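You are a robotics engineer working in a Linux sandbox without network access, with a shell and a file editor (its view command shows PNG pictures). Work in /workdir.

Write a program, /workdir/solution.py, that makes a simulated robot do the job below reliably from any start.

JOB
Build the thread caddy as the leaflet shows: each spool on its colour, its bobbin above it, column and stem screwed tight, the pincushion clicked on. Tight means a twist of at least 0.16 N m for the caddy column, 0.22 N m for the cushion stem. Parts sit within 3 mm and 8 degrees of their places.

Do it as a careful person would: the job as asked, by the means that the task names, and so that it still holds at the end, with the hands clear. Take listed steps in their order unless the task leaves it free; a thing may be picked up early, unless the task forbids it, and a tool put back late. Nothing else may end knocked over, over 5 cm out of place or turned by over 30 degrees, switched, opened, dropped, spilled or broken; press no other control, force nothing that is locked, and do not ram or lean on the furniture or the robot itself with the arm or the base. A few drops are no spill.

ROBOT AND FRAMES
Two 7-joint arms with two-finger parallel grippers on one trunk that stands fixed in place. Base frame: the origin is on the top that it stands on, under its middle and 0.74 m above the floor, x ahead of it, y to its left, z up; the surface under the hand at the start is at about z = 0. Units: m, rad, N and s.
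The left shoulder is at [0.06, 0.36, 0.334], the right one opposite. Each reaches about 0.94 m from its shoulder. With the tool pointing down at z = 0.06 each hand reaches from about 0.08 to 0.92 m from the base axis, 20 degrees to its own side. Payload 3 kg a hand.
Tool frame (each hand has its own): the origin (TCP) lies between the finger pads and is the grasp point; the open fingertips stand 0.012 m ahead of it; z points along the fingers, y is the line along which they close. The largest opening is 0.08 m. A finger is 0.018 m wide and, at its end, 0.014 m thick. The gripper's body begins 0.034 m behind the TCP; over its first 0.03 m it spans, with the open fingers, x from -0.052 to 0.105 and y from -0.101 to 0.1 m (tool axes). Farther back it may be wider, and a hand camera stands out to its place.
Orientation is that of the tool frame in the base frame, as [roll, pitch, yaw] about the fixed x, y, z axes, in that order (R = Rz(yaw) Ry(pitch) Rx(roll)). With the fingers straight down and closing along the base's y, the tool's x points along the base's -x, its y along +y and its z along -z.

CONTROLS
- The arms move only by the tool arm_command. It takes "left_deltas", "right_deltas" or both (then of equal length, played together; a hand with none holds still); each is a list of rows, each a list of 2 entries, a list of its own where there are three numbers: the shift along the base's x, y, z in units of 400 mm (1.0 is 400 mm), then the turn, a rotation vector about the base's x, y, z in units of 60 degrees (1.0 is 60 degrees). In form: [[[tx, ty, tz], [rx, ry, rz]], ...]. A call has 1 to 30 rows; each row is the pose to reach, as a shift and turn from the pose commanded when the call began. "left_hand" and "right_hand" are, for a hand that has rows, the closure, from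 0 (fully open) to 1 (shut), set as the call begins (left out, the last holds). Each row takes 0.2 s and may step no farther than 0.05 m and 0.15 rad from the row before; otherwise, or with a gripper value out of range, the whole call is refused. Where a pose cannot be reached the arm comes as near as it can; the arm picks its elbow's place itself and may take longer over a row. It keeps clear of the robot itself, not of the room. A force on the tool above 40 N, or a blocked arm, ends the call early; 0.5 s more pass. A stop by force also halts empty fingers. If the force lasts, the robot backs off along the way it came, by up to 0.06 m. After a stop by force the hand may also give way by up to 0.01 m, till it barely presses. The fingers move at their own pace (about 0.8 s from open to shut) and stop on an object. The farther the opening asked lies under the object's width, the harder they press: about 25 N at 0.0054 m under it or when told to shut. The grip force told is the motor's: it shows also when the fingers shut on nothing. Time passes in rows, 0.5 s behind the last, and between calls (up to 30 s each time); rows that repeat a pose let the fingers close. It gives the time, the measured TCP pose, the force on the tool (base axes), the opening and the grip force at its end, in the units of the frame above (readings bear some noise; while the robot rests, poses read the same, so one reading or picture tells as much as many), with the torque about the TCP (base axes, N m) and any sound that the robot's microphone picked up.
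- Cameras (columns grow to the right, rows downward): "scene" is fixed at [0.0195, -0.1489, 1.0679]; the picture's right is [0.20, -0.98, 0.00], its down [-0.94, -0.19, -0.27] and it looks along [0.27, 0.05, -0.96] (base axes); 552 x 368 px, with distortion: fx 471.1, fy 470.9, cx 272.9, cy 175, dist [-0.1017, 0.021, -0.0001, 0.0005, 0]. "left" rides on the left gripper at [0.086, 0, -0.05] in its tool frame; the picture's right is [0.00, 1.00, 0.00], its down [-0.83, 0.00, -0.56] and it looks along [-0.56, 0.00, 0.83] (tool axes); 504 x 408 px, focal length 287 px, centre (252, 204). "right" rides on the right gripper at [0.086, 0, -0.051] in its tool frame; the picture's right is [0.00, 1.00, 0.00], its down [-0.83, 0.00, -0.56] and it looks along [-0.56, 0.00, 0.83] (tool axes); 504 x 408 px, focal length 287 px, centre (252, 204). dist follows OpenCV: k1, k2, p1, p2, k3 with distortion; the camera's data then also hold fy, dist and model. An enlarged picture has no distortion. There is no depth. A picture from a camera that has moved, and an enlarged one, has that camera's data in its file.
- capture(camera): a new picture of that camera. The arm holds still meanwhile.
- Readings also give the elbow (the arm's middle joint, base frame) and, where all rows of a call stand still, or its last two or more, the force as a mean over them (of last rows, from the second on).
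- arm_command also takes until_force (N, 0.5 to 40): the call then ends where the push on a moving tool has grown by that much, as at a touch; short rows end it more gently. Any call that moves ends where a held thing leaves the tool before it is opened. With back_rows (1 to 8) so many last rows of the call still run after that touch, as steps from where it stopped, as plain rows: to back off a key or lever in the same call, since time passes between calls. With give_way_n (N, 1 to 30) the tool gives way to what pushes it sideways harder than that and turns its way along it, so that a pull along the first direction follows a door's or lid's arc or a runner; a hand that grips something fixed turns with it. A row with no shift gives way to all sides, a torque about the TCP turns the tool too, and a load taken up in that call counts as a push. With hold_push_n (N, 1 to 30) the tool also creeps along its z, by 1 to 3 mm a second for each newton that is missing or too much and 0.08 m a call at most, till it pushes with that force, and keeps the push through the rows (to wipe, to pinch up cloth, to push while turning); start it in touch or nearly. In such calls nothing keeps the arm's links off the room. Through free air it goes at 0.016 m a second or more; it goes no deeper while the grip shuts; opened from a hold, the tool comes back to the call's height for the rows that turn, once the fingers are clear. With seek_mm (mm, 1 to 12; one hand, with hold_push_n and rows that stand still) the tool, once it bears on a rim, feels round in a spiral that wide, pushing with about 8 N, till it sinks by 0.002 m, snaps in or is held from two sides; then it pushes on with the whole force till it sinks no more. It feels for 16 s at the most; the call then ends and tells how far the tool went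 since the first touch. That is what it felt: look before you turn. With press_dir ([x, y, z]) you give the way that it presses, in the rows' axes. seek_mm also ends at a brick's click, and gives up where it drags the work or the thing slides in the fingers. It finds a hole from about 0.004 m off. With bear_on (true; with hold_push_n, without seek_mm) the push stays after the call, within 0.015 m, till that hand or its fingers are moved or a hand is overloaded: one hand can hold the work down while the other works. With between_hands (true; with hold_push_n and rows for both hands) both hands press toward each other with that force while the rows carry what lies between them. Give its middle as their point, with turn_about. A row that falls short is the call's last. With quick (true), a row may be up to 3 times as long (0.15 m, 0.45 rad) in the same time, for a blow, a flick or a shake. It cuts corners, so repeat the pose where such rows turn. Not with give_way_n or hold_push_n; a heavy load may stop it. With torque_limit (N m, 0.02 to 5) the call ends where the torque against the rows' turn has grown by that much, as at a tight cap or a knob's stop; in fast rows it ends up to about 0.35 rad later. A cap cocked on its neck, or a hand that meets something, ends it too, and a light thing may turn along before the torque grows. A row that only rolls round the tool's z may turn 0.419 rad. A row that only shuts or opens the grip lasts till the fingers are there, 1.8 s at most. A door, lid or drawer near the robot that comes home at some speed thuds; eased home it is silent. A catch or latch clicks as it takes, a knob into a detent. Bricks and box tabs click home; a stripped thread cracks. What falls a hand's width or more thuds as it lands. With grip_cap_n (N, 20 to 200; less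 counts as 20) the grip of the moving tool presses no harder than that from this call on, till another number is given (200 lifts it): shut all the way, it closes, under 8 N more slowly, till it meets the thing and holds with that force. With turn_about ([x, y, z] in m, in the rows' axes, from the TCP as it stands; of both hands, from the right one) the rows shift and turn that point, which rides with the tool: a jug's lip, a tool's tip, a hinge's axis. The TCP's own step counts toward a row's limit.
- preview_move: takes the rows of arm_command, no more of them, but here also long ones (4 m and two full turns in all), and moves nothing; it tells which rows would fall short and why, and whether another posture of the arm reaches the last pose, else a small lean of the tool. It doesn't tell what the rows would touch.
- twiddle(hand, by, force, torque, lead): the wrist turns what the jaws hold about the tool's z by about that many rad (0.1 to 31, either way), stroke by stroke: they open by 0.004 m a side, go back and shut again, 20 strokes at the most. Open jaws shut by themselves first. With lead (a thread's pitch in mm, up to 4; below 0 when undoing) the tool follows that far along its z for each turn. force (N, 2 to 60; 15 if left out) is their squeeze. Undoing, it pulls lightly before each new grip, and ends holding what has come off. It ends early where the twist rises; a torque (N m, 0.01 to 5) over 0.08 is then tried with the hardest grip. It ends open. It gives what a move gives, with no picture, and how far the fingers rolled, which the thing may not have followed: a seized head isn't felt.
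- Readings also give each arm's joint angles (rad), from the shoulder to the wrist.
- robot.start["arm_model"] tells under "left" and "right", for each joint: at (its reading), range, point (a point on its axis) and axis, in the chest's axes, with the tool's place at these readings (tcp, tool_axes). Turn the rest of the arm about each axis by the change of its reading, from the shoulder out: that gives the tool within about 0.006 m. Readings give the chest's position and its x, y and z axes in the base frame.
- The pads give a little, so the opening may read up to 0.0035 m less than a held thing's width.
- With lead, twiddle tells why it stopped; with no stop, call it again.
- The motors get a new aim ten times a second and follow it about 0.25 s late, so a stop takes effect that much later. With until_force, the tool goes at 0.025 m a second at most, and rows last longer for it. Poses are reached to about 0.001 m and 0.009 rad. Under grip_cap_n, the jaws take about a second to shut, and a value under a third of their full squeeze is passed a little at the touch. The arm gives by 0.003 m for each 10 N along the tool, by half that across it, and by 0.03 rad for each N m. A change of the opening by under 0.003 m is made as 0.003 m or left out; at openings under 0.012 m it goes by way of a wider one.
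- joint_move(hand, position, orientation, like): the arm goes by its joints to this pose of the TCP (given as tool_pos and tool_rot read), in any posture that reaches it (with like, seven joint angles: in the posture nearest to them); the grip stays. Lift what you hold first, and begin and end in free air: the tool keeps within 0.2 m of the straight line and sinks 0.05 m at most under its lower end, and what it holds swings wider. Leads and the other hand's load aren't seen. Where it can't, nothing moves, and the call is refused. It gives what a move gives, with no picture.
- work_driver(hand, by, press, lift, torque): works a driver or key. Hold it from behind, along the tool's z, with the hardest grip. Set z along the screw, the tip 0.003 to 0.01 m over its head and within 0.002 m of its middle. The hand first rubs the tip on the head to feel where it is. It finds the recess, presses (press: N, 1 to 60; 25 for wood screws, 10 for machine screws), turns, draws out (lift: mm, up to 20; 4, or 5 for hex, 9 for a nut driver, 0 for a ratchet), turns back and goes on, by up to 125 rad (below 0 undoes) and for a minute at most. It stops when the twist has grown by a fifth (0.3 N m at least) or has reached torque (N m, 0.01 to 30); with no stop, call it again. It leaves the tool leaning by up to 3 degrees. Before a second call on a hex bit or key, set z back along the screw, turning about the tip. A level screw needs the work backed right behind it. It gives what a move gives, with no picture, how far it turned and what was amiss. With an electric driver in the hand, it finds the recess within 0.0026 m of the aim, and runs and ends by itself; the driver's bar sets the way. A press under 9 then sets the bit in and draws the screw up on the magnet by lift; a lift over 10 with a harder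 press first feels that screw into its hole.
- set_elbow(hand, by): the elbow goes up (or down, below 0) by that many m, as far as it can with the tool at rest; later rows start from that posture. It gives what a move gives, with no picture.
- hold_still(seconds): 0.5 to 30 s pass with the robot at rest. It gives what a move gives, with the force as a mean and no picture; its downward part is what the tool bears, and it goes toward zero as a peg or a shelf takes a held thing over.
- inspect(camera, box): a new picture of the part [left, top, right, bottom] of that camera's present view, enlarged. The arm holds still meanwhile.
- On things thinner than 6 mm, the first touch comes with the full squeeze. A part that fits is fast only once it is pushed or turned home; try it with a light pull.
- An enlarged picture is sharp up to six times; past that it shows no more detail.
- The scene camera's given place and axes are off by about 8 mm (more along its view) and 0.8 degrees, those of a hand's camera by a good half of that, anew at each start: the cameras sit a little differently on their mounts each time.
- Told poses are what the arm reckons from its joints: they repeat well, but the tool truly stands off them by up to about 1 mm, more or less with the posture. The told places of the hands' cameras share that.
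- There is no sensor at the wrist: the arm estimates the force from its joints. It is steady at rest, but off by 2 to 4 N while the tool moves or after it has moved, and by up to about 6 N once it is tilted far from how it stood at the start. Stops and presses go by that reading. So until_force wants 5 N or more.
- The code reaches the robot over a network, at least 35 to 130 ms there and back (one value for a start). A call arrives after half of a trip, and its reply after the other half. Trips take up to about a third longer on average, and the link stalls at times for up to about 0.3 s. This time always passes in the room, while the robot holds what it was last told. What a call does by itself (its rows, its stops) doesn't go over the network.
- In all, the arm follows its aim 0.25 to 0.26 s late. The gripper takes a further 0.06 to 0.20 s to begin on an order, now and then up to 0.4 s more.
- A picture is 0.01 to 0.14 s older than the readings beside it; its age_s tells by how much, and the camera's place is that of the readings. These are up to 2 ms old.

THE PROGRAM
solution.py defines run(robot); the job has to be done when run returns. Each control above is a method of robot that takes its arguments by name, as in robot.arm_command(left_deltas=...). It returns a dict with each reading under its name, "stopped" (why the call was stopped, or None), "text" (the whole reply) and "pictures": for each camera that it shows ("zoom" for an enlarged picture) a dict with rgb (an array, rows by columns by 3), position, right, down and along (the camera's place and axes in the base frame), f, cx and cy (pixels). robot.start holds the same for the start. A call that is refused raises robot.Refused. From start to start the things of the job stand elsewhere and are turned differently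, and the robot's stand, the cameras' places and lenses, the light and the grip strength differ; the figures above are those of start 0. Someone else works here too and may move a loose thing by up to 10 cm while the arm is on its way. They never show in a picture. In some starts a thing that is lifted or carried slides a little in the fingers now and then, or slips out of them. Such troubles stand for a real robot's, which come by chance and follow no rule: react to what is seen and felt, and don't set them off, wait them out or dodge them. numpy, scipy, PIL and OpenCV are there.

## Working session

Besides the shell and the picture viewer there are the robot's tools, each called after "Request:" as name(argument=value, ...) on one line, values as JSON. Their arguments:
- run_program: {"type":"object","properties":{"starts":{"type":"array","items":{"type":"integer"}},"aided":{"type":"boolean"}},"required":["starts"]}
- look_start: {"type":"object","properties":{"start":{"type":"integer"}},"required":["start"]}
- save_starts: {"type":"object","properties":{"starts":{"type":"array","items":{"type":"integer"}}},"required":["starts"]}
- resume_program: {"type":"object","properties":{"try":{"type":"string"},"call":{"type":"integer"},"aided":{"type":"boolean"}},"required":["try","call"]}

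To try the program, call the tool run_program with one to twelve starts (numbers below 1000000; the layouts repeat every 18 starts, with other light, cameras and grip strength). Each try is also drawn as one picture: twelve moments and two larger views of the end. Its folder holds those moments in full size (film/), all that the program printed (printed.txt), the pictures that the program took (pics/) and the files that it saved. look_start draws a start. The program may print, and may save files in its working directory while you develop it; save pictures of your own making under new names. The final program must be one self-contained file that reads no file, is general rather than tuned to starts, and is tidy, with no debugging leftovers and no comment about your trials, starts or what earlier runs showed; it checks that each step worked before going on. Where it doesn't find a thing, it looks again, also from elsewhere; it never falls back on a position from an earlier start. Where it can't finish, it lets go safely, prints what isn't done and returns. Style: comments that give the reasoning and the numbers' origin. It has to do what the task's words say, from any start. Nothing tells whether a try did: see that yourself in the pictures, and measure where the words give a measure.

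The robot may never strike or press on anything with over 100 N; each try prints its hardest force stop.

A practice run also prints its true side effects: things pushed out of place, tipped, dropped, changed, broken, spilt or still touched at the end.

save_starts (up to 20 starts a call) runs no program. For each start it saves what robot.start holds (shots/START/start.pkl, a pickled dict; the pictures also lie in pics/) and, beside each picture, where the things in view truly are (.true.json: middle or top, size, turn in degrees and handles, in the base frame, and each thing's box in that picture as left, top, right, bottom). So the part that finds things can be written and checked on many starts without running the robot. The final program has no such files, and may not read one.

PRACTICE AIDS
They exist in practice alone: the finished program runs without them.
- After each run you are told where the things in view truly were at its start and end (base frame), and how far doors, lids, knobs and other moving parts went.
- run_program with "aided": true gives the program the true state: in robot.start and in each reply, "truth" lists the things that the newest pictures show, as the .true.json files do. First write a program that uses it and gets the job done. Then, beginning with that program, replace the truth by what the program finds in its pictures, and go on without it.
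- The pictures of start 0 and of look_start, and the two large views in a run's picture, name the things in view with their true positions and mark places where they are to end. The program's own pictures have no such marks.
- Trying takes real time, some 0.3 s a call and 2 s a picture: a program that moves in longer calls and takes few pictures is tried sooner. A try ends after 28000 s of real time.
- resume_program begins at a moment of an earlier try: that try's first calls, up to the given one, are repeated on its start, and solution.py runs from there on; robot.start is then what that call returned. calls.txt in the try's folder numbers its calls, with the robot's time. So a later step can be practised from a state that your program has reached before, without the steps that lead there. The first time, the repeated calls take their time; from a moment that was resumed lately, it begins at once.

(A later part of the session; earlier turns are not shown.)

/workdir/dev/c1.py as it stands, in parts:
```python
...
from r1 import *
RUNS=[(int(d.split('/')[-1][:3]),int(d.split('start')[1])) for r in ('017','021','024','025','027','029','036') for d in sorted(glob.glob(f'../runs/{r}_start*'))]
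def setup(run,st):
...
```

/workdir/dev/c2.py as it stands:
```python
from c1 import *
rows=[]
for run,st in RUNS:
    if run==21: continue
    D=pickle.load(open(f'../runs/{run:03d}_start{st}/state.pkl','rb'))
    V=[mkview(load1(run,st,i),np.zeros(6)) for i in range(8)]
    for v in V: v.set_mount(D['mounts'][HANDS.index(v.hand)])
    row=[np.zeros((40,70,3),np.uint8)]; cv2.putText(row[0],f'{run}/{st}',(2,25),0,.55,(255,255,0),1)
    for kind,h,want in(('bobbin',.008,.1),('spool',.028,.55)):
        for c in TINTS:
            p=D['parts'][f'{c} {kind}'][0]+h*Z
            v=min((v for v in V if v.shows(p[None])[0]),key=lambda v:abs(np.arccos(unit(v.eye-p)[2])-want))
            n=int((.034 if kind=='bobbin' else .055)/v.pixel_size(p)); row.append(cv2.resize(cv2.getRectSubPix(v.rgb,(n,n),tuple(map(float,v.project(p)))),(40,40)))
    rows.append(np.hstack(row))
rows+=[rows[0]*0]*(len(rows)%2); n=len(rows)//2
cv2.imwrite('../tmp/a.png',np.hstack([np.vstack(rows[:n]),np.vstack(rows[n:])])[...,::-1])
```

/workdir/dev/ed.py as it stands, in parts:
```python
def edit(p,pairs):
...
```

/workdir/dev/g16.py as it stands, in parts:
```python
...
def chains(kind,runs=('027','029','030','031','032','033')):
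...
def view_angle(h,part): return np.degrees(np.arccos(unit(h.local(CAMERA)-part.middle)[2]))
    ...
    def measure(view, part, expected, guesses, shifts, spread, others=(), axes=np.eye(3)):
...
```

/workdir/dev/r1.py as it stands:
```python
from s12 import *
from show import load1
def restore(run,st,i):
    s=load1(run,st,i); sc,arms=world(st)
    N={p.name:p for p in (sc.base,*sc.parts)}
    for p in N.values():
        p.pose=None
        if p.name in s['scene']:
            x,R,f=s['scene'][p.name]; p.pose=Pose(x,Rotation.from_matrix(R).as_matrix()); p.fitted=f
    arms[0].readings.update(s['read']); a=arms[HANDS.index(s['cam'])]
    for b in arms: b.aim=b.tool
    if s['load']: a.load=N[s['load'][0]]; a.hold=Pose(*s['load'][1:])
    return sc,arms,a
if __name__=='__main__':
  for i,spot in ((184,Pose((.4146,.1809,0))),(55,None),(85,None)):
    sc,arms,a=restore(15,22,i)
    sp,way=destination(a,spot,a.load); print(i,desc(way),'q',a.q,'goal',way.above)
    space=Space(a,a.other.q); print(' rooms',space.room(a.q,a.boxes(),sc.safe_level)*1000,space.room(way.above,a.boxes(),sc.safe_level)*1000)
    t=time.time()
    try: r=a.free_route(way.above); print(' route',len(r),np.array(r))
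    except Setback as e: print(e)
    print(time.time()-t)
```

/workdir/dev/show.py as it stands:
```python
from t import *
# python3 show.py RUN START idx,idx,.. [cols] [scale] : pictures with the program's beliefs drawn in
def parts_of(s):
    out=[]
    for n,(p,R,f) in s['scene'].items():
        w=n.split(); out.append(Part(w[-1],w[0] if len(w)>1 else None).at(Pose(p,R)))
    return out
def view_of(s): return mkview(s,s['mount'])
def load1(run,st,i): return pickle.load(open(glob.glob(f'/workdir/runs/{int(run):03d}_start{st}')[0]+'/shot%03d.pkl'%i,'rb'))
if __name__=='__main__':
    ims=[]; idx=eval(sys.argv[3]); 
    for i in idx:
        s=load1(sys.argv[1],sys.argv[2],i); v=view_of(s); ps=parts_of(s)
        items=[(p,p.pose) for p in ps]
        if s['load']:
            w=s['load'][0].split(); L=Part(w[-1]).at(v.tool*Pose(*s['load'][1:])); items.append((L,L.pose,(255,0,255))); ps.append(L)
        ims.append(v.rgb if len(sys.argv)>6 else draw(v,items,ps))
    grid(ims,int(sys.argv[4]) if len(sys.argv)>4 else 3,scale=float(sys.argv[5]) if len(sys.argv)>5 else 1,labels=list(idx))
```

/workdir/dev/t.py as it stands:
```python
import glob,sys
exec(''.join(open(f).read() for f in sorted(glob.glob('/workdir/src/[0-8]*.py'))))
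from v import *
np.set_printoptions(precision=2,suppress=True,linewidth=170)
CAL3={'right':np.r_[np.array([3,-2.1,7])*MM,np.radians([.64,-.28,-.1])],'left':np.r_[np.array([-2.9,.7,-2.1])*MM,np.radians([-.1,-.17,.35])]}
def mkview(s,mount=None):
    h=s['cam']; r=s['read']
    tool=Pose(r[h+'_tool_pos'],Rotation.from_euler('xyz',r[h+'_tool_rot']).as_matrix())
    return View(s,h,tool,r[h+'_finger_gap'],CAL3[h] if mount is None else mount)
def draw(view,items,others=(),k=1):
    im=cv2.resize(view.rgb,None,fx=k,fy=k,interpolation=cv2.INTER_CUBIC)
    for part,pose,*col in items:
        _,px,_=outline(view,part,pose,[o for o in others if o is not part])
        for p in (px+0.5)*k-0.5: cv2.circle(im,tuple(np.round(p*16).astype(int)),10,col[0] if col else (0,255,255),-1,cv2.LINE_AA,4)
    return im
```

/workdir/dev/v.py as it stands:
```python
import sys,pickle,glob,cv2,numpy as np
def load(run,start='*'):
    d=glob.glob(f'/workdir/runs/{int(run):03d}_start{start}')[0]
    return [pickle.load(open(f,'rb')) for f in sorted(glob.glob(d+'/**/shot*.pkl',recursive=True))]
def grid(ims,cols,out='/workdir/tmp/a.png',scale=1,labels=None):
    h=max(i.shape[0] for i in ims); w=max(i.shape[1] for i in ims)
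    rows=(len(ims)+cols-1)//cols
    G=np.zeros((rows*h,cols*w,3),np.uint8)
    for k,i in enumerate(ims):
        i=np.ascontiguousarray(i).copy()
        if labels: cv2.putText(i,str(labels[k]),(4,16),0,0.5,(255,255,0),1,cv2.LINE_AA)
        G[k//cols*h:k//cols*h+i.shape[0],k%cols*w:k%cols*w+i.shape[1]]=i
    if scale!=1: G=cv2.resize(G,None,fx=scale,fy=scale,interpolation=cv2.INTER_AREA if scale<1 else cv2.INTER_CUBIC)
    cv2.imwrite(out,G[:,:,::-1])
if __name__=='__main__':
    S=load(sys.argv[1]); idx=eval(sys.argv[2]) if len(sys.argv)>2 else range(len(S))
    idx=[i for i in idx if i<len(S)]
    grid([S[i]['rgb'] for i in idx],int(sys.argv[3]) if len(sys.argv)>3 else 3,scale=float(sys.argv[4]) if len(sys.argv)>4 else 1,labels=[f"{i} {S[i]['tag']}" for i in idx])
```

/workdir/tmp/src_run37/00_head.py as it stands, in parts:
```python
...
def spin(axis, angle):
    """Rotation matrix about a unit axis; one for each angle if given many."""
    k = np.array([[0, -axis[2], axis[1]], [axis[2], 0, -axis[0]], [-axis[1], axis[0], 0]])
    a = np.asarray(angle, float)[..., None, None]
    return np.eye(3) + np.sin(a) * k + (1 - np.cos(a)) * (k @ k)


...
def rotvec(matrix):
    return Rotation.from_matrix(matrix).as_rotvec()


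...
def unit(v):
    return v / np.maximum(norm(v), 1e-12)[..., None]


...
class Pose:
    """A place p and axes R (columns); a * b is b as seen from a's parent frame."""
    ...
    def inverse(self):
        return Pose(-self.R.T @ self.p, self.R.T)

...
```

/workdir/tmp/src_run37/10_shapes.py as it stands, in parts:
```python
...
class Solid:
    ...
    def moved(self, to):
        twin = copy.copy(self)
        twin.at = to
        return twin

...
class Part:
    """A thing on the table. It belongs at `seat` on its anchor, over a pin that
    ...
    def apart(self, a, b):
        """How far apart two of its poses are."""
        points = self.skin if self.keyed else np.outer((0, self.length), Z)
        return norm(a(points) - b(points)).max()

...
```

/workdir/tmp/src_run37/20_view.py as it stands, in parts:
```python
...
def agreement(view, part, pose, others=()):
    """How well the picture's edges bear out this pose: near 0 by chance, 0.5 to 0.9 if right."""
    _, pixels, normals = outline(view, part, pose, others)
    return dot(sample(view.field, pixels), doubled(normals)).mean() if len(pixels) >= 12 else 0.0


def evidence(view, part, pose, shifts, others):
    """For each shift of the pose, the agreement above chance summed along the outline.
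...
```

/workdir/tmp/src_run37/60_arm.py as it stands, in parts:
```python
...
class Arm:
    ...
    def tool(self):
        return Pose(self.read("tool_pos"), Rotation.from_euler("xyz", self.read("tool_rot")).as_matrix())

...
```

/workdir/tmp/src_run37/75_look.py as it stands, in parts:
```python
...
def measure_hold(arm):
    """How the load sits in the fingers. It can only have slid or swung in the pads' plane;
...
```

```bash
cd /workdir/src; cat 10_shapes.py; cat 20_view.py
```

```text
# ---------------------------------------------------------------- the parts

class Solid:
    """A turned piece. The profile is (radius, height) in mm from the bottom up; rings are its sharp
    edges and colour borders; `at` is its axis in the part; bore is the radius of a hole right through it."""

    def __init__(self, profile, rings=(), at=(0, 0, 0), bore=0):
        self.r, self.h = np.array(profile, float).T * MM
        self.at, self.bore = np.array(at, float), bore * MM
        # Other corners of the profile show only where they form the outline.
        closed = np.array([(0, profile[0][1]), *profile, (0, profile[-1][1])], float)
        faces = np.diff(closed, axis=0)[:, ::-1] * [1, -1]
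        self.circles = [(np.array(ring) * MM, None) for ring in rings] + [
            (np.array(corner) * MM, faces[i:i + 2]) for i, corner in enumerate(profile) if i and corner not in rings]

    def moved(self, to):
        twin = copy.copy(self)
        twin.at = to
        return twin

    def edges(self, eye, step):
        """Points and tangents of its rings and of its outline as seen from eye."""
        eye = eye - self.at
        points, tangents = [], []
        for (r, h), faces in self.circles:
            a = np.linspace(0, 2 * np.pi, max(12, int(2 * np.pi * r / step)), endpoint=False)
            if faces is not None:
                facing = faces @ np.array([eye[0] * np.cos(a) + eye[1] * np.sin(a) - r, eye[2] - h + 0 * a])
                a = a[facing[0] * facing[1] < 0]
            points.append(np.c_[r * np.cos(a), r * np.sin(a), h + 0 * a])
            tangents.append(np.c_[-np.sin(a), np.cos(a), 0 * a])
        for r0, h0, r1, h1 in zip(self.r, self.h, self.r[1:], self.h[1:]):
            if h1 - h0 < 2 * MM:
                continue
            # A cone's outline lies where its normal is square to the line of sight.
            cosine = (r0 + (r1 - r0) / (h1 - h0) * (eye[2] - h0)) / max(norm(eye[:2]), 1e-6)
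            if abs(cosine) < 1:
                n = max(1, int(np.hypot(h1 - h0, r1 - r0) / step))
                for a in bearing(eye) + np.arccos(cosine) * np.array([-1, 1]):
                    line = (r1 - r0) * toward(a) + (h1 - h0) * Z
                    points.append(r0 * toward(a) + h0 * Z + np.outer((np.arange(n) + 0.5) / n, line))
                    tangents.append(np.tile(unit(line), (n, 1)))
        return np.vstack(points) + self.at, np.vstack(tangents)

    def hides(self, points, eye, grow):
        """Which points it covers from eye. A line of sight can enter it only
        next to a profile height or where it passes closest to the axis."""
        points = points - self.at
        ray = eye - self.at - points
        rise = np.where(np.abs(ray[:, 2:]) < 1e-6, 1e-6, ray[:, 2:])
        levels = np.r_[self.h - 0.2 * MM, self.h + 0.2 * MM]
        closest = -dot(points[:, :2], ray[:, :2]) / np.maximum(dot(ray[:, :2], ray[:, :2]), 1e-12)
        t = np.clip(np.c_[(levels - points[:, 2:]) / rise, closest], 0.002, 1)
        q = points[:, None] + t[..., None] * ray[:, None]
        out = norm(q[..., :2])
        inside = out < np.interp(q[..., 2], self.h, self.r) + grow
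        if self.bore:  # seen from its end, it shows its tilt only by the far rim of its hole
            inside &= out[:, [len(self.h), len(self.h) - 1]].max(1, keepdims=True) > self.bore - grow
        return np.any(inside & (q[..., 2] > self.h[0] + 0.1 * MM) & (q[..., 2] < self.h[-1] - 0.1 * MM), 1)

    def skin(self, step):
        """Points all over its surface."""
        r, h = np.r_[0, self.r, 0], np.r_[self.h[0], self.h, self.h[-1]]
        profile = np.vstack([np.linspace(a, b, int(norm(b - a) / step) + 1, endpoint=False)
                             for a, b in zip(np.c_[r, h], np.c_[r, h][1:])])
        return np.vstack([circle(r, h, int(2 * np.pi * r / step) + 1) for r, h in profile]) + self.at


class Rim:
    """A tray's rim, 270 by 250 mm, 12 mm high and 4 mm wide."""
    half, h = np.array([0.135, 0.125]), np.array([0.0, 0.012])
    r = half

    def sides(self, step, inset, end):
        points, tangents = [], []
        for axis, sign in itertools.product((0, 1), (-1, 1)):
            along = np.arange(end - self.half[1 - axis], self.half[1 - axis] - end, step)
            points.append(np.outer(along, np.eye(3)[1 - axis]) + sign * (self.half[axis] - inset) * np.eye(3)[axis])
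            tangents.append(np.tile(np.eye(3)[1 - axis], (len(along), 1)))
        return np.vstack(points) + self.h[1] * Z, np.vstack(tangents)

    def edges(self, eye, step):
        return self.sides(step, 0, 0.015)

    def hides(self, points, eye, grow):
        return np.zeros(len(points), bool)

    def skin(self, step):
        """3 mm lower than it is, for the fingertips may rest on it to take a bobbin out of a corner."""
        return np.vstack([self.sides(step, inset, 0)[0] for inset in (0, 4 * MM)]) - 3 * MM * Z


def circle(radius, height, n=16):
    a = np.linspace(0, 2 * np.pi, n, endpoint=False)
    return np.c_[radius * np.cos(a), radius * np.sin(a), np.full(n, height)]


def peg(at):
    return Solid([(2.5, 0), (2.5, 66), (1.3, 68)], [(12.5, 0)], at)


def peg_circle(colours, radius, z):
    """The pegs go round anticlockwise in this order, the first at the part's -x."""
    return {c: radius * toward(np.pi + 2 * np.pi * i / len(colours)) + z * Z for i, c in enumerate(colours)}


# Sizes were measured by triangulation with calibrated hand cameras. The order
# of the colours is the leaflet's, and so is blue above red.
BASE_TOP, COLUMN_TOP, TIER_TOP, HUB_TOP, CUSHION_SEAT = 0.022, 0.088, 0.010, 0.026, 0.0795
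PEG_LENGTH, SPOOL_LENGTH = 0.068, 0.050
LOWER = peg_circle(("red", "orange", "yellow", "green", "teal"), 0.053, BASE_TOP)
UPPER = peg_circle(("blue", "purple", "pink"), 0.045, TIER_TOP)

SHAPES = {
    "spool": [Solid([(14.5, 0), (14.5, 3), (12.5, 5), (14, 6), (14, 44), (12.5, 45), (14.5, 47), (14.5, 50)],
                    [(3, 0), (14.5, 0), (14.5, 3), (14, 6), (14, 44), (14.5, 47), (14.5, 50), (3, 50)], bore=3)],
    "bobbin": [Solid([(10.25, 0), (10.25, 1), (9.55, 1), (9.55, 10.7), (10.25, 10.7), (10.25, 11.7)],
                     [(3, 0), (10.25, 0), (10.25, 1), (9.55, 1), (10.25, 10.7), (10.25, 11.7), (3, 11.7)], bore=3)],
    "column": [Solid([(15.5, 0), (15.5, 9), (11.7, 16), (13.4, 30), (13.4, 52), (11.7, 74), (15.2, 80),
                      (15.2, 88), (3.9, 88), (3.9, 120), (2.6, 122)],
                     [(15.5, 0), (15.2, 80), (15.2, 88), (3.9, 88), (2.6, 122)])],
    "stem": [Solid([(14, 0), (14, 9), (10.5, 15), (12.3, 26), (12.3, 55), (10.7, 63), (24, 72), (24, 78),
                    (6, 78), (6, 84), (4.2, 86)], [(14, 0), (24, 72), (24, 78), (6, 78), (4.2, 86)])],
    "cushion": [Solid([(23, 0), (23, 9), (22, 9), (24.7, 16), (23.6, 23), (18.5, 30), (11.5, 33), (1, 34)],
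                      [(23, 0), (23, 9), (22, 9)])],
    "tier": [Solid([(64, 0), (64, 8), (62, 10), (14, 10), (14, 26)], [(64, 0), (64, 8), (14, 26), (4.25, 26)]),
             *map(peg, UPPER.values())],
    "base": [Solid([(78, 0), (78, 12), (74, 15), (74, 20), (72, 22), (4, 22), (4, 30), (2.8, 31)],
                   [(78, 12), (74, 15), (72, 22), (2.8, 31)]), *map(peg, LOWER.values())],
    "tray": [Rim()],
}
# The height (mm) of the outline by which each is known from above.
FACES = {"spool": 50, "bobbin": 11.7, "column": 88, "stem": 78, "cushion": 16, "tier": 9, "base": 21, "tray": 12}
# Each colour's hue and the scatter of that (degrees), and its saturation, as measured with the trays taken as white.
COLOURS = {"red": (-1, 3, 0.52), "orange": (22, 5, 0.52), "yellow": (46, 5, 0.52), "green": (112, 9, 0.33),
           "teal": (181, 6, 0.42), "blue": (225, 5, 0.40), "purple": (272, 10, 0.33), "pink": (338, 15, 0.25)}


class Part:
    """A thing on the table. It belongs at `seat` on its anchor, over a pin that
    stands `pin` high above that seat."""

    def __init__(self, kind, colour=None, anchor=None, seat=None, pin=None):
        self.kind, self.colour, self.anchor, self.seat, self.pin = kind, colour, anchor, seat, pin
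        self.name = f"{colour} {kind}" if colour else kind
        self.solids = SHAPES[kind]
        self.radius, self.length = self.solids[0].r.max(), self.solids[0].h[-1]
        self.face, self.middle = FACES[kind] * MM, self.length / 2 * Z
        self.skin = np.vstack([s.skin(5 * MM) for s in self.solids])
        self.pose = None  # middle of its underside, z along its axis; None while lost or held
        self.fitted = False
        self.tint = None  # its colour as seen when it was found

    @property
    def home(self):
        return self.anchor.pose * Pose(self.seat)

    @property
    def on_pin(self):
        return self.pose is not None and self.anchor.fitted and self.apart(self.pose, self.home) < 7 * MM

    @property
    def keyed(self):
        """Whether a turn about its own axis shows: it has pegs."""
        return len(self.solids) > 1

    def rests_on(self, piece):
        return self is piece or (self.anchor is not None and self.anchor.rests_on(piece))

    def apart(self, a, b):
        """How far apart two of its poses are."""
        points = self.skin if self.keyed else np.outer((0, self.length), Z)
        return norm(a(points) - b(points)).max()

    def at(self, pose):
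        twin = copy.copy(self)
        twin.pose = pose
        return twin

    def hides(self, points, eye, pose, grow):
        points, eye = pose.local(points), pose.local(eye)
        return np.any([s.hides(points, eye, grow) for s in self.solids], 0)

    def covers(self, point, margin=0.0):
        """Whether the point lies over or under it, or within the margin of that."""
        ends = self.pose(np.outer(np.linspace(0, self.length, 9), Z))
        return norm((ends - point)[:, :2]).min() < self.radius + margin

    def edges(self, pose, eye, step):
        """Its visible edge points and their tangents, in its own axes."""
        points, tangents = map(np.vstack, zip(*[s.edges(pose.local(eye), step) for s in self.solids]))
        seen = ~self.hides(pose(points), eye, pose, -0.15 * MM)
        return points[seen], tangents[seen]


def finger_boxes(gap):
    """The two fingers as boxes (low and high corner) in tool axes: pad, then the wider shank."""
    boxes = []
    for y0, y1, z0, z1, x in ((0, 0.015, -0.008, 0.012, 0.009), (0.008, 0.027, -0.04, -0.007, 0.011)):
        for side in (-1, 1):
            low, high = sorted((side * (gap / 2 + y0), side * (gap / 2 + y1)))
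            boxes.append(((-x, low, z0), (x, high, z1)))
    return np.array(boxes)


# ---------------------------------------------------------------- measuring in pictures

class View:
    """A picture with the camera's pose, corrected by the hand's calibrated mount."""

    def __init__(self, picture, hand, tool, gap, mount):
        self.rgb, self.hand, self.tool, self.gap = picture["rgb"], hand, tool, gap
        self.f = picture["f"]
        self.centre = np.array([picture["cx"], picture["cy"]]) - 0.5  # pixel i is centred on i + 0.5
        self.size = np.array(self.rgb.shape[1::-1])
        axes = Rotation.from_matrix(np.c_[picture["right"], picture["down"], picture["along"]]).as_matrix()
        self.told = Pose(picture["position"], axes)
        self.set_mount(mount)
        # On a log scale an edge is as strong in shade as in the light.
        self.log = cv2.GaussianBlur(np.log(self.rgb.astype(np.float32) + 25), (0, 0), 1.0)
        self._field = None

    def set_mount(self, mount):
        self.camera = self.told * Pose(mount[:3], turn(mount[3:]))
        self.eye = self.camera.p

    def project(self, points):
        q = self.camera.local(points)
        return self.centre + self.f * q[..., :2] / np.maximum(q[..., 2:], 1e-3)

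    def ray(self, pixel):
        q = (np.asarray(pixel, float) - self.centre) / self.f
        return unit(np.concatenate([q, np.ones_like(q[..., :1])], -1) @ self.camera.R.T)

    def on_level(self, pixel, z):
        ray = self.ray(pixel)
        return self.eye + ray * (z - self.eye[2]) / np.minimum(ray[..., 2:], -1e-3)

    def pixel_size(self, points):
        return np.maximum(self.camera.local(points)[..., 2], 1e-3) / self.f

    def shows(self, points, others=()):
        """Which points lie in the picture and are covered by neither a finger nor one of the others."""
        pixel = self.project(points)
        seen = np.all((pixel > 4) & (pixel < self.size - 5), -1) & (self.camera.local(points)[..., 2] > 0.02)
        eye = self.tool.local(self.eye)
        ray = self.tool.local(points) - eye + 1e-9
        for low, high in finger_boxes(self.gap):
            a, b = (low - 1.5 * MM - eye) / ray, (high + 1.5 * MM - eye) / ray
            enter, leave = np.minimum(a, b).max(-1), np.maximum(a, b).min(-1)
            seen &= (enter > leave) | (enter > 1)
        for other in others:
            seen[seen] = ~other.hides(points[seen], self.eye, other.pose, 0.8 * MM)
        return seen

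    def colours(self, points):
        return sample(self.rgb, self.project(points)).astype(float)

    @property
    def field(self):
        if self._field is None:
            self._field = edge_field(self.log)
        return self._field


def sample(image, pixels):
    """Bilinear samples at an array of pixel places (column, row) of any shape."""
    flat = np.asarray(pixels, np.float32).reshape(-1, 2)
    width = int(np.sqrt(len(flat))) + 1  # remap takes no more than 32767 rows or columns
    rows = np.pad(flat, ((0, width - len(flat) % width), (0, 0))).reshape(-1, width, 2)
    out = cv2.remap(image, rows, None, cv2.INTER_LINEAR, borderMode=cv2.BORDER_REPLICATE)
    return out.reshape(-1, *image.shape[2:])[:len(flat)].reshape(*np.shape(pixels)[:-1], *image.shape[2:])


def edge_field(log):
    """Each pixel's edge direction as a doubled angle, of length 1 at a clear edge
    and 0 on a plain face. Texture averages out in it and contrast does not count."""
    gx, gy = (cv2.Sobel(log, -1, *order, ksize=3, scale=1 / 8) for order in ((1, 0), (0, 1)))
    xx, xy, yy = dot(gx, gx), dot(gx, gy), dot(gy, gy)
    return np.dstack([xx - yy, 2 * xy]) / (xx + yy + 0.025 ** 2)[..., None]


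def doubled(normals):
    return np.stack([normals[..., 0] ** 2 - normals[..., 1] ** 2, 2 * normals[..., 0] * normals[..., 1]], -1)


def outline(view, part, pose, others=()):
    """The part's edges that the view shows: points in the part, pixels, normals in the picture."""
    step = max(0.4 * MM, 3 * view.pixel_size(pose(np.outer((0, part.length), Z))).min())
    points, tangents = part.edges(pose, view.eye, step)
    seen = view.shows(pose(points), others)
    points, tangents = points[seen], tangents[seen]
    pixels = view.project(pose(points))
    along = unit(view.project(pose(points + 0.1 * MM * tangents)) - pixels)
    return points, pixels, along[:, ::-1] * [1, -1]


def agreement(view, part, pose, others=()):
    """How well the picture's edges bear out this pose: near 0 by chance, 0.5 to 0.9 if right."""
    _, pixels, normals = outline(view, part, pose, others)
    return dot(sample(view.field, pixels), doubled(normals)).mean() if len(pixels) >= 12 else 0.0


def evidence(view, part, pose, shifts, others):
    """For each shift of the pose, the agreement above chance summed along the outline.
    Unlike the mean, it does not favour a pose that hides its faint edges."""
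    points, pixels, normals = outline(view, part, pose, others)
    once = np.unique(np.round(pixels / 4), axis=0, return_index=True)[1]
    pixels = view.project(pose(points[once]) + shifts[:, None])
    return (dot(sample(view.field, pixels), doubled(normals[once])) - 0.2).sum(1)


def match(view, part, pose, window, others=()):
    """For each model point the nearest clear edge along its normal, within the window (m)."""
    points, pixels, normals = outline(view, part, pose, others)
    if not len(points):
        return points, pixels, normals
    reach = max(2.0, window / view.pixel_size(pose(points.mean(0))))
    offsets = np.arange(-np.ceil(reach) - 1, np.ceil(reach) + 1.1, 0.5)
    across = pixels[:, None] + offsets[:, None] * normals[:, None]
    along = normals[:, None, ::-1] * [1, -1]
    profile = sum(sample(view.log, across + k * along) for k in (-1, 0, 1)) / 3
    slope = norm(profile[:, 2:] - profile[:, :-2])
    before, here, after = slope[:, :-2], slope[:, 1:-1], slope[:, 2:]
    offsets = offsets[2:-2]
    merit = (here >= before) * (here > after) * here / (here + 0.04) * np.exp(-0.7 * (offsets / reach) ** 2)
    row, best = np.arange(len(points)), merit.argmax(1)
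    a, b, c = before[row, best], here[row, best], after[row, best]
    found = offsets[best] + 0.25 * (a - c) / np.minimum(a - 2 * b + c, -1e-9)
    good = merit[row, best] > 0.22
    return points[good], (pixels + found[:, None] * normals)[good], normals[good]


def misses(view, pose, matches):
    """Distances (m) between the model's edges and the picture's."""
    points, pixels, normals = matches
    return dot(view.project(pose(points)) - pixels, normals) * view.pixel_size(pose(points))


def fit(views, part, guess, spread, others=(), prior=None, axes=np.eye(3), window=1.5 * MM):
    """Refines a pose until the model's edges lie on the pictures'. spread gives,
    in the given axes, how far each shift and turn may be expected from prior."""
    prior = prior or guess
    scale = np.kron(np.eye(2), axes) * np.asarray(spread)
    pose = guess
    for width in np.geomspace(window, 0.4 * MM, 5):
        found = [match(v, part, pose, width, others) for v in views]
        count = sum(len(m[0]) for m in found)
        if count < 10:
            break
        for _ in range(3):
            error = np.concatenate([misses(v, pose, m) for v, m in zip(views, found)])
            slopes = np.array([np.concatenate([misses(v, pose.nudged(1e-5 * e), m) for v, m in zip(views, found)])
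                               - error for e in np.eye(6)]).T / 1e-5
            # Neighbouring points err alike, so all together count as 30 of 0.1 mm each.
            weight = 30 / count / (0.1 * MM) ** 2 / (1 + (error / (0.3 * width)) ** 2) ** 2
            off, J = prior.way_to(pose), slopes @ scale
            normal = J.T @ (weight[:, None] * J) + np.eye(6)
            pose = prior.nudged(scale @ np.linalg.solve(normal, J.T @ (weight * (slopes @ off - error))))
    return pose


def measure(view, part, expected, guesses, shifts, spread, others=(), axes=np.eye(3)):
    """The pose that the picture bears out best. Edges lie so close together that a fit can
    lock on the wrong ones, so it starts from the likeliest of all guesses and shifts."""
    rated = []
    for guess in guesses:
        merits = evidence(view, part, guess, shifts, others)
        rated.append((merits.max(), guess.shifted(shifts[merits.argmax()])))
    starts = [expected, *(pose for _, pose in sorted(rated, key=lambda r: -r[0])[:4])]
    poses = [fit([view], part, start, spread, others, expected, axes, 0.8 * MM) for start in starts]
    # Seen from its side or end, a bobbin's rings coincide; the sum would reward a tilt that parts them.
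    merits = [agreement(view, part, pose) if part.kind == "bobbin" and not others
              else evidence(view, part, pose, np.zeros((1, 3)), others)[0] for pose in poses]
    merits[0] *= 1.04  # in a close call, nothing has moved
    return poses[np.argmax(merits)]


def lattice(reach, *steps):
    """All shifts that are whole numbers of these step vectors, each out to the reach."""
    counts = [np.arange(-(reach // norm(step)), reach // norm(step) + 1) for step in steps]
    return np.stack(np.meshgrid(*counts), -1).reshape(-1, len(steps)) @ np.array(steps)
```

```bash
cd /workdir/dev; grep -n "shot\|HOLD" ../runs/037_start92/log.txt | grep -B1 HOLD | sed -n '/^5[0-9][0-9]\|^6[0-9][0-9]/p' | cut -c1-100 | paste - - 
```

```text
542:  shot 101 f 552	543:  HOLD 0.66 [-35.55 -0.10 27.90 | sw 55.7 side 0.1]
550:  shot 102 f 552	551:  HOLD 0.96 [-31.84 0.44 30.58 | sw 51.1 side 0.2]
554:  shot 103 f 552	555:  HOLD 0.98 [-31.92 0.59 30.04 | sw 51.5 side 0.1]
558:  shot 104 f 548	559:  HOLD 0.95 [-32.17 0.20 30.16 | sw 51.5 side 0.0]
569:  shot 106 f 550	570:  HOLD 0.94 [-31.98 0.55 30.51 | sw 51.1 side 0.1]
580:  shot 108 f 552	581:  HOLD 0.95 [-32.50 0.17 30.30 | sw 51.5 side 0.0]
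591:  shot 110 f 552	592:  HOLD 0.95 [-31.88 0.33 30.31 | sw 51.5 side -0.0]
603:  shot 112 f 550	604:  HOLD 0.96 [-32.21 0.68 30.11 | sw 51.5 side -0.1]
615:  shot 114 f 550	616:  HOLD 0.91 [-31.90 0.00 30.44 | sw 50.9 side -0.1]
627:  shot 116 f 550	628:  HOLD 0.98 [-31.85 0.22 30.17 | sw 51.4 side -0.0]
635:  shot 117 f 550	636:  HOLD 0.80 [-36.31 -0.13 26.83 | sw 56.9 side 0.3]
639:  shot 118 f 550	640:  HOLD 0.82 [-36.01 -0.14 26.92 | sw 57.0 side 0.4]
```

```bash
cd /workdir/dev; python3 show.py 37 92 "[101,103,117]" 3 1; cp ../tmp/a.png ../tmp/b.png;  python3 show.py 37 92 "[101,103,117]" 3 1 raw; python3 -c "
import cv2,numpy as np
cv2.imwrite('../tmp/a.png',np.vstack([cv2.imread('../tmp/a.png'),cv2.imread('../tmp/b.png')]))"
```

```text
(no output)
```

View /workdir/tmp/a.png

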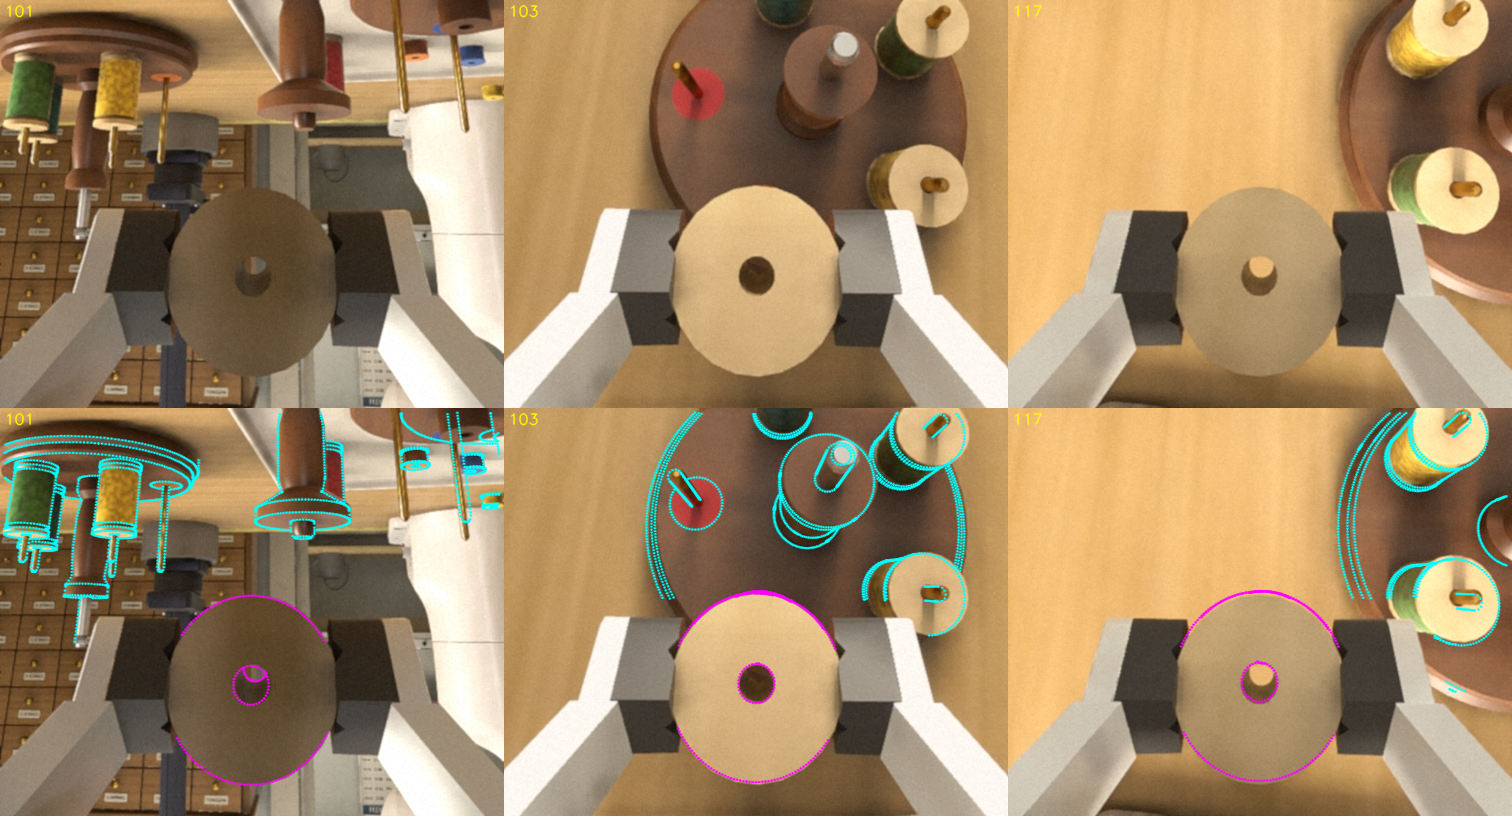

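```bash
cd /workdir/dev; cat g16.py; cat > g22.py <<'E'
from g16 import *
import t
h=None
for i in (101,102,103,117):
    s=load1(37,92,i); a=FA(s,'spool')
    if h is not None and i==102: a.hold=h
    _fit=t.fit
    def f(*x,**k):
        p=_fit(*x,**k); v=x[0][0]
        hh=a.tool.inverse()*p
        print('   ',np.round(hh.p*1000,1),'sw %.1f'%np.degrees(np.arctan2(hh.R[0,2],-hh.R[2,2])),'ev %.1f ag %.2f'%(evidence(v,a.load,p,np.zeros((1,3)),())[0],agreement(v,a.load,p)))
        return p
    g=measure.__globals__; g['fit']=f
    print(i,'angle',view_angle(a.hold,a.load)); measure_hold(a); g['fit']=_fit; h=a.hold
E
OMP_NUM_THREADS=1 python3 g22.py
```

```text
# sequence replay of all hold measurements with different rules for the final choice
from g7 import *
import t,sys
def chains(kind,runs=('027','029','030','031','032','033')):
    out=[]
    for r in runs:
      for d in sorted(glob.glob(f'/workdir/runs/{r}_start*')):
        L=open(d+'/log.txt').read().split('\n'); cur=[]; on=False; k=(int(r),int(d.split('start')[1]))
        for i,l in enumerate(L):
            if "_hand': 1.0" in l: cur=[]; on=True
            if ('HOLD' in l or 'in measure_hold' in l) and on and (m:=re.search(r'shot (\d+)',L[i-1])): cur.append(int(m.group(1)))
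            if 'FEEL' in l and on and cur:
                on=False; a=load1(*k,cur[0])
                if a['load'] and a['load'][0].endswith(kind): out.append((k,cur,Pose(*a['load'][1:]),a['load'][0]))
    return out
def view_angle(h,part): return np.degrees(np.arccos(unit(h.local(CAMERA)-part.middle)[2]))
if __name__=='__main__':
  for kind in sys.argv[1:]:
    rec=[]
    def measure(view, part, expected, guesses, shifts, spread, others=(), axes=np.eye(3)):
        rated = []
        for guess in guesses:
            merits = evidence(view, part, guess, shifts, others)
            rated.append((merits.max(), guess.shifted(shifts[merits.argmax()])))
        starts = [expected, *(pose for _, pose in sorted(rated, key=lambda r: -r[0])[:4])]
        poses = [fit([view], part, start, spread, others, expected, axes, 0.8 * MM) for start in starts]
        poses+=[fit([view], part, expected, np.array(spread)*[k,1,k,1,k,1], others, expected, axes, 0.8 * MM) for k in (.1,.05)]
        F=[]
        for p in poses:
            _,px,nr=outline(view,part,p); a=dot(sample(view.field,px),doubled(nr)); _,first,inv,cnt=np.unique(np.round(px/4),axis=0,return_index=True,return_inverse=True,return_counts=True)
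            h=view.tool.inverse()*p; F.append(dict(p=h.p,R=h.R,a=a,first=first,cnt=cnt[inv.ravel()]))
        rec[-1]['c']=F; raise Setback()
    t.measure=measure
    for k,cur,first,name in chains(kind):
        for i in cur:
            a=FA(load1(*k,i),kind); a.hold=first; rec.append(dict(key=k+(i,),name=name,first=(first.p,first.R),angle=view_angle(first,a.load)))
            try: measure_hold(a)
            except Setback: pass
    pickle.dump(rec,open(f'../tmp/cands_{kind}.pkl','wb')); print(kind,len(rec),flush=True)
101 angle 2.183445388610046
    [-35.5  -0.1  27.9] sw 55.8 ev 64.7 ag 0.66
    [-35.5  -0.1  27.9] sw 55.7 ev 64.7 ag 0.66
    [-36.4   0.1  26.8] sw 57.4 ev 57.2 ag 0.60
    [-35.5  -0.1  27.9] sw 55.7 ev 65.7 ag 0.66
    [-35.5  -0.1  27.9] sw 55.7 ev 65.6 ag 0.66
    [-39.2   0.1  21.5] sw 64.5 ev 51.8 ag 0.58
    [-35.5  -0.1  27.9] sw 55.7 ev 64.7 ag 0.66
    [-36.4   0.1  26.8] sw 57.4 ev 57.2 ag 0.60
    [-35.5  -0.1  27.9] sw 55.7 ev 65.7 ag 0.66
    [-35.5  -0.1  27.9] sw 55.7 ev 65.6 ag 0.66
    [-39.2   0.1  21.5] sw 64.5 ev 51.8 ag 0.58
102 angle 1.948532611009286
    [-35.    0.3  27.6] sw 56.1 ev 97.5 ag 0.94
    [-35.    0.3  27.6] sw 56.1 ev 97.5 ag 0.94
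    [-32.2   0.5  30.3] sw 51.6 ev 106.9 ag 0.98
    [-31.8   0.4  30.6] sw 51.1 ev 109.6 ag 0.96
    [-38.7   0.5  19.8] sw 66.3 ev 94.0 ag 0.91
    [-35.    0.3  27.6] sw 56.1 ev 97.5 ag 0.94
103 angle 5.519561928426486
    [-31.9   0.6  30. ] sw 51.5 ev 106.9 ag 0.98
    [-31.9   0.6  30. ] sw 51.5 ev 107.7 ag 0.98
    [-33.2   0.4  28.8] sw 53.5 ev 99.9 ag 0.92
    [-31.9   0.6  30. ] sw 51.5 ev 108.4 ag 0.98
    [-30.2   0.6  31.4] sw 48.9 ev 101.5 ag 0.68
    [-31.6   0.5  30.3] sw 50.9 ev 111.4 ag 0.97
117 angle 5.291287647280583
    [-33.    0.2  30. ] sw 51.7 ev 70.4 ag 0.77
    [-33.    0.2  30. ] sw 51.7 ev 70.5 ag 0.77
    [-37.    0.1  26. ] sw 58.2 ev 77.5 ag 0.72
    [-33.4   0.2  29.6] sw 52.4 ev 68.8 ag 0.74
    [-33.3   0.2  29.7] sw 52.2 ev 68.7 ag 0.74
    [-36.3  -0.1  26.8] sw 56.9 ev 82.6 ag 0.80
```

```bash
cd /workdir/dev; cat > g23.py <<'E'
from g16 import *
kind='spool'
C=chains(kind,('022','023','027','029','030','031','032','033','035','036','037'))
for k,cur,first,name in C:
    ang=view_angle(first,Part(kind))
    if ang>22: continue
    h=first; line=''
    for i in cur:
        a=FA(load1(*k,i),kind); a.hold=h
        try: measure_hold(a); h=a.hold; d=a.load.apart(h,first)*1000; line+=' %.1f/%.1fdeg(%.2f)'%(d,np.degrees(rotvec(h.R@first.R.T)[1]),agreement(a.v,a.load,a.tool*h))
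        except Setback: line+=' lost'
    print(k,cur[0],name,'%.0f'%ang,line,flush=True)
E
OMP_NUM_THREADS=1 timeout 280 python3 g23.py
python3 - <<'E'
from ed import edit
edit('20_view.py',[("""    merits[0] *= 1.04  # in a close call, nothing has moved
""","""    # In a close call, nothing has moved. Within 10 degrees of its axis a spool hardly shows its tilt,
    # and a wrong tilt can gain 12 percent.
    end_on = part.kind == "spool" and unit(view.eye - expected(part.middle)) @ expected.axis > 0.985
    merits[0] *= 1.2 if end_on else 1.04
""")])
E
echo; OMP_NUM_THREADS=1 timeout 280 python3 g23.py
```

```text
(23, 22) 18 red spool 17  0.6/0.0deg(0.89) 0.8/-0.0deg(0.82)
(23, 22) 41 red spool 3  0.2/-0.5deg(0.75) 0.4/-0.6deg(0.72)
(27, 40) 262 blue spool 1  0.6/-0.2deg(0.84) 0.8/0.0deg(0.89)
(29, 65) 149 purple spool 17  0.4/-0.3deg(0.88) 0.7/-0.2deg(0.89) 0.8/-0.2deg(0.89)
(30, 59) 2 purple spool 2  0.7/-0.0deg(0.80) 1.1/-0.1deg(0.93) 1.1/0.0deg(0.95)
(31, 59) 2 purple spool 2  0.3/-0.1deg(0.78) 0.6/-0.1deg(0.96) 0.7/0.0deg(0.95)
(32, 59) 2 purple spool 2  0.7/-0.2deg(0.79) 1.1/-0.0deg(0.95) 0.7/-0.1deg(0.95)
(33, 59) 2 purple spool 2  0.7/-0.1deg(0.79) 0.6/-0.0deg(0.96) 0.6/-0.1deg(0.95)
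(35, 59) 2 purple spool 2  0.6/-0.1deg(0.76) 0.8/-0.1deg(0.96) 0.5/-0.1deg(0.95)
(36, 76) 161 purple spool 0  0.3/-0.0deg(0.77) 0.7/0.2deg(0.94) 0.3/0.2deg(0.90) 0.5/0.1deg(0.85)
(36, 83) 128 purple spool 16  1.1/-0.0deg(0.86) 0.7/-0.1deg(0.88) 1.1/-0.0deg(0.87)
(37, 92) 101 orange spool 2  0.2/-0.3deg(0.66) 4.5/4.4deg(0.96) 4.1/4.0deg(0.98) 3.9/4.0deg(0.95)

(23, 22) 18 red spool 17  0.6/0.0deg(0.89) 0.8/-0.0deg(0.82)
(23, 22) 41 red spool 3  0.2/-0.5deg(0.75) 0.4/-0.6deg(0.72)
(27, 40) 262 blue spool 1  0.6/-0.2deg(0.84) 0.8/0.0deg(0.89)
(29, 65) 149 purple spool 17  0.4/-0.3deg(0.88) 0.7/-0.2deg(0.89) 0.8/-0.2deg(0.89)
(30, 59) 2 purple spool 2  0.7/-0.0deg(0.80) 1.1/-0.1deg(0.93) 1.1/0.0deg(0.95)
(31, 59) 2 purple spool 2  0.3/-0.1deg(0.78) 0.6/-0.1deg(0.96) 0.7/0.0deg(0.95)
(32, 59) 2 purple spool 2  0.7/-0.2deg(0.79) 1.1/-0.0deg(0.95) 0.7/-0.1deg(0.95)
(33, 59) 2 purple spool 2  0.7/-0.1deg(0.79) 0.6/-0.0deg(0.96) 0.6/-0.1deg(0.95)
(35, 59) 2 purple spool 2  0.6/-0.1deg(0.76) 0.8/-0.1deg(0.96) 0.5/-0.1deg(0.95)
(36, 76) 161 purple spool 0  0.3/-0.0deg(0.77) 0.7/0.2deg(0.94) 0.3/0.2deg(0.90) 0.5/0.1deg(0.85)
(36, 83) 128 purple spool 16  1.1/-0.0deg(0.86) 0.7/-0.1deg(0.88) 1.1/-0.0deg(0.87)
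(37, 92) 101 orange spool 2  0.2/-0.3deg(0.66) 1.1/-0.6deg(0.94) 4.5/4.4deg(0.97) 3.9/4.0deg(0.95)
```

```bash
cd /workdir/dev; sed -i 's/for i in (101,102,103,117)/for i in (101,102,103,104,106,108,110,112,114,116,117)/; s/if h is not None and i==102/if h is not None/' g22.py; OMP_NUM_THREADS=1 python3 g22.py | awk '/angle/{printf "\n%s:",$1; next}{for(i=1;i<=NF;i++) if($i=="sw") printf " %s/%s",$(i+1),$(i+3)}'
```

```text
101: 55.8/64.7 55.7/64.7 57.4/57.2 55.7/65.7 55.7/65.6 64.5/51.8 55.7/64.7 57.4/57.2 55.7/65.7 55.7/65.6 64.5/51.8
102: 56.1/97.5 56.1/97.5 51.6/106.9 51.1/109.6 66.3/94.0 56.1/97.5
103: 55.9/93.8 55.9/93.4 51.0/113.3 51.5/107.7 58.0/96.7 50.2/109.5
104: 51.5/101.2 51.5/100.4 51.5/100.4 46.3/92.0 50.4/100.5 56.1/91.2
106: 51.5/101.5 51.5/101.5 47.2/93.6 51.1/104.0 51.5/101.5 56.2/98.0
108: 51.5/101.4 51.5/102.2 51.5/102.2 58.0/87.1 46.2/99.0 49.2/90.2
110: 51.5/103.8 51.5/103.7 47.0/101.8 51.5/103.0 49.3/101.7 51.1/106.7
112: 51.5/102.4 51.5/103.2 56.6/98.7 51.0/104.2 56.6/98.7 47.2/93.0
114: 51.5/98.7 51.5/99.1 50.9/103.4 56.8/97.4 56.8/97.4 51.6/97.6
116: 51.4/106.5 51.4/106.4 51.0/110.5 49.2/101.4 48.7/99.2 45.4/92.7
117: 51.7/70.4 51.7/70.4 58.2/77.8 52.4/66.3 56.9/82.8 52.2/69.2
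```

```bash
cd /workdir/dev; python3 - <<'E'
from ed import edit
edit('20_view.py',[("""    # and a wrong tilt can gain 12 percent.
""","""    # and a wrong one that doubles the flange's edge can gain a fifth.
"""),("1.2 if end_on","1.33 if end_on")])
E
cat > g24.py <<'E'
from g16 import *
for k,ii in (((36,83),(128,129,130)),((29,65),(149,150,151)),((23,22),(18,19))):
  for i in ii:
    s=load1(*k,i); a=FA(s,'spool'); true=a.hold
    best=min((Pose(0*Z,spin(Y,x))*true for x in (-.26,.26)),key=lambda h:view_angle(h,a.load)); a.hold=best
    try: measure_hold(a); print(k,i,'%.0f'%view_angle(best,a.load),'error mm %.1f'%(a.load.apart(a.hold,true)*1000))
    except Setback: print('lost')
E
OMP_NUM_THREADS=1 python3 g24.py;  OMP_NUM_THREADS=1 python3 g22.py | awk '/angle/{printf "\n%s:",$1; next}{for(i=1;i<=NF;i++) if($i=="sw") printf " %s/%s",$(i+1),$(i+3)}'
```

```text
(36, 83) 128 4 error mm 1.1
(36, 83) 129 4 error mm 0.6
(36, 83) 130 4 error mm 0.5
(29, 65) 149 4 error mm 6.6
(29, 65) 150 4 error mm 5.2
(29, 65) 151 4 error mm 0.5
(23, 22) 18 2 error mm 0.6
(23, 22) 19 2 error mm 0.5

101: 55.8/64.7 55.7/64.7 57.4/57.2 55.7/65.7 55.7/65.6 64.5/51.8 55.7/64.7 57.4/57.2 55.7/65.7 55.7/65.6 64.5/51.8
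102: 56.1/97.5 56.1/97.5 51.6/106.9 51.1/109.6 66.3/94.0 56.1/97.5
103: 55.9/93.8 55.9/93.4 51.0/113.3 51.5/107.7 58.0/96.7 50.2/109.5
104: 56.1/92.0 56.1/92.8 50.7/104.0 51.5/100.5 45.9/88.2 56.1/92.8
106: 56.2/99.2 56.2/99.2 51.2/104.3 51.6/102.7 67.8/90.4 46.9/87.8
108: 56.3/94.1 56.3/92.6 56.3/92.6 51.5/99.7 51.2/103.5 56.3/94.1
110: 56.6/93.3 56.6/93.3 56.6/93.3 56.6/93.3 51.6/103.0 48.6/99.2
112: 56.6/101.3 56.6/101.3 51.5/102.8 53.6/93.7 67.8/93.6 51.6/102.2
114: 56.9/97.9 56.9/98.7 51.5/98.9 67.8/89.5 50.4/103.3 48.1/97.5
116: 56.7/94.5 56.7/95.7 51.4/105.3 50.9/110.5 52.0/101.8 68.0/100.4
117: 56.9/82.7 56.9/82.7 56.9/82.7 56.9/82.7 65.2/70.7 67.9/70.5
```

```bash
cd /workdir/dev; sed -i "s/for r in ('017','021','024','025','027','029','036')/for r in ('037',)/" c1.py; sed -i 's/in TINTS/in COLOURS/; s/(40,40)/(80,80)/; s/np.zeros((40,70,3)/np.zeros((80,70,3)/; s/^rows+=.*//; s/np.hstack(\[np.vstack(rows\[:n\]),np.vstack(rows\[n:\])\])/np.vstack(rows)/' c2.py; OMP_NUM_THREADS=1 python3 c2.py; ls ../runs/037_start99 | grep -v shot; ls ../runs/037_start99/pics | wc -l; ls ../runs/037_start99/pics | tail -8; ls ../runs/037_start99/film; tail -5 ../runs/037_start99/calls.txt
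```

```text
calls.txt
film
film.png
log.txt
pics
printed.txt
solution.py
state.pkl
322
762_zoom.json
762_zoom.png
765_zoom.json
765_zoom.png
768_zoom.json
768_zoom.png
769_zoom.json
769_zoom.png
00_0s.png
01_38s.png
02_68s.png
03_116s.png
04_227s.png
05_310s.png
06_427s.png
07_535s.png
08_750s.png
09_1082s.png
10_1200s.png
11_1330s.png
727 1322.7 s arm_command
728 1323.7 s arm_command
729 1324.6 s arm_command
730 1327.4 s joint_move
731 1330.2 s joint_move
```

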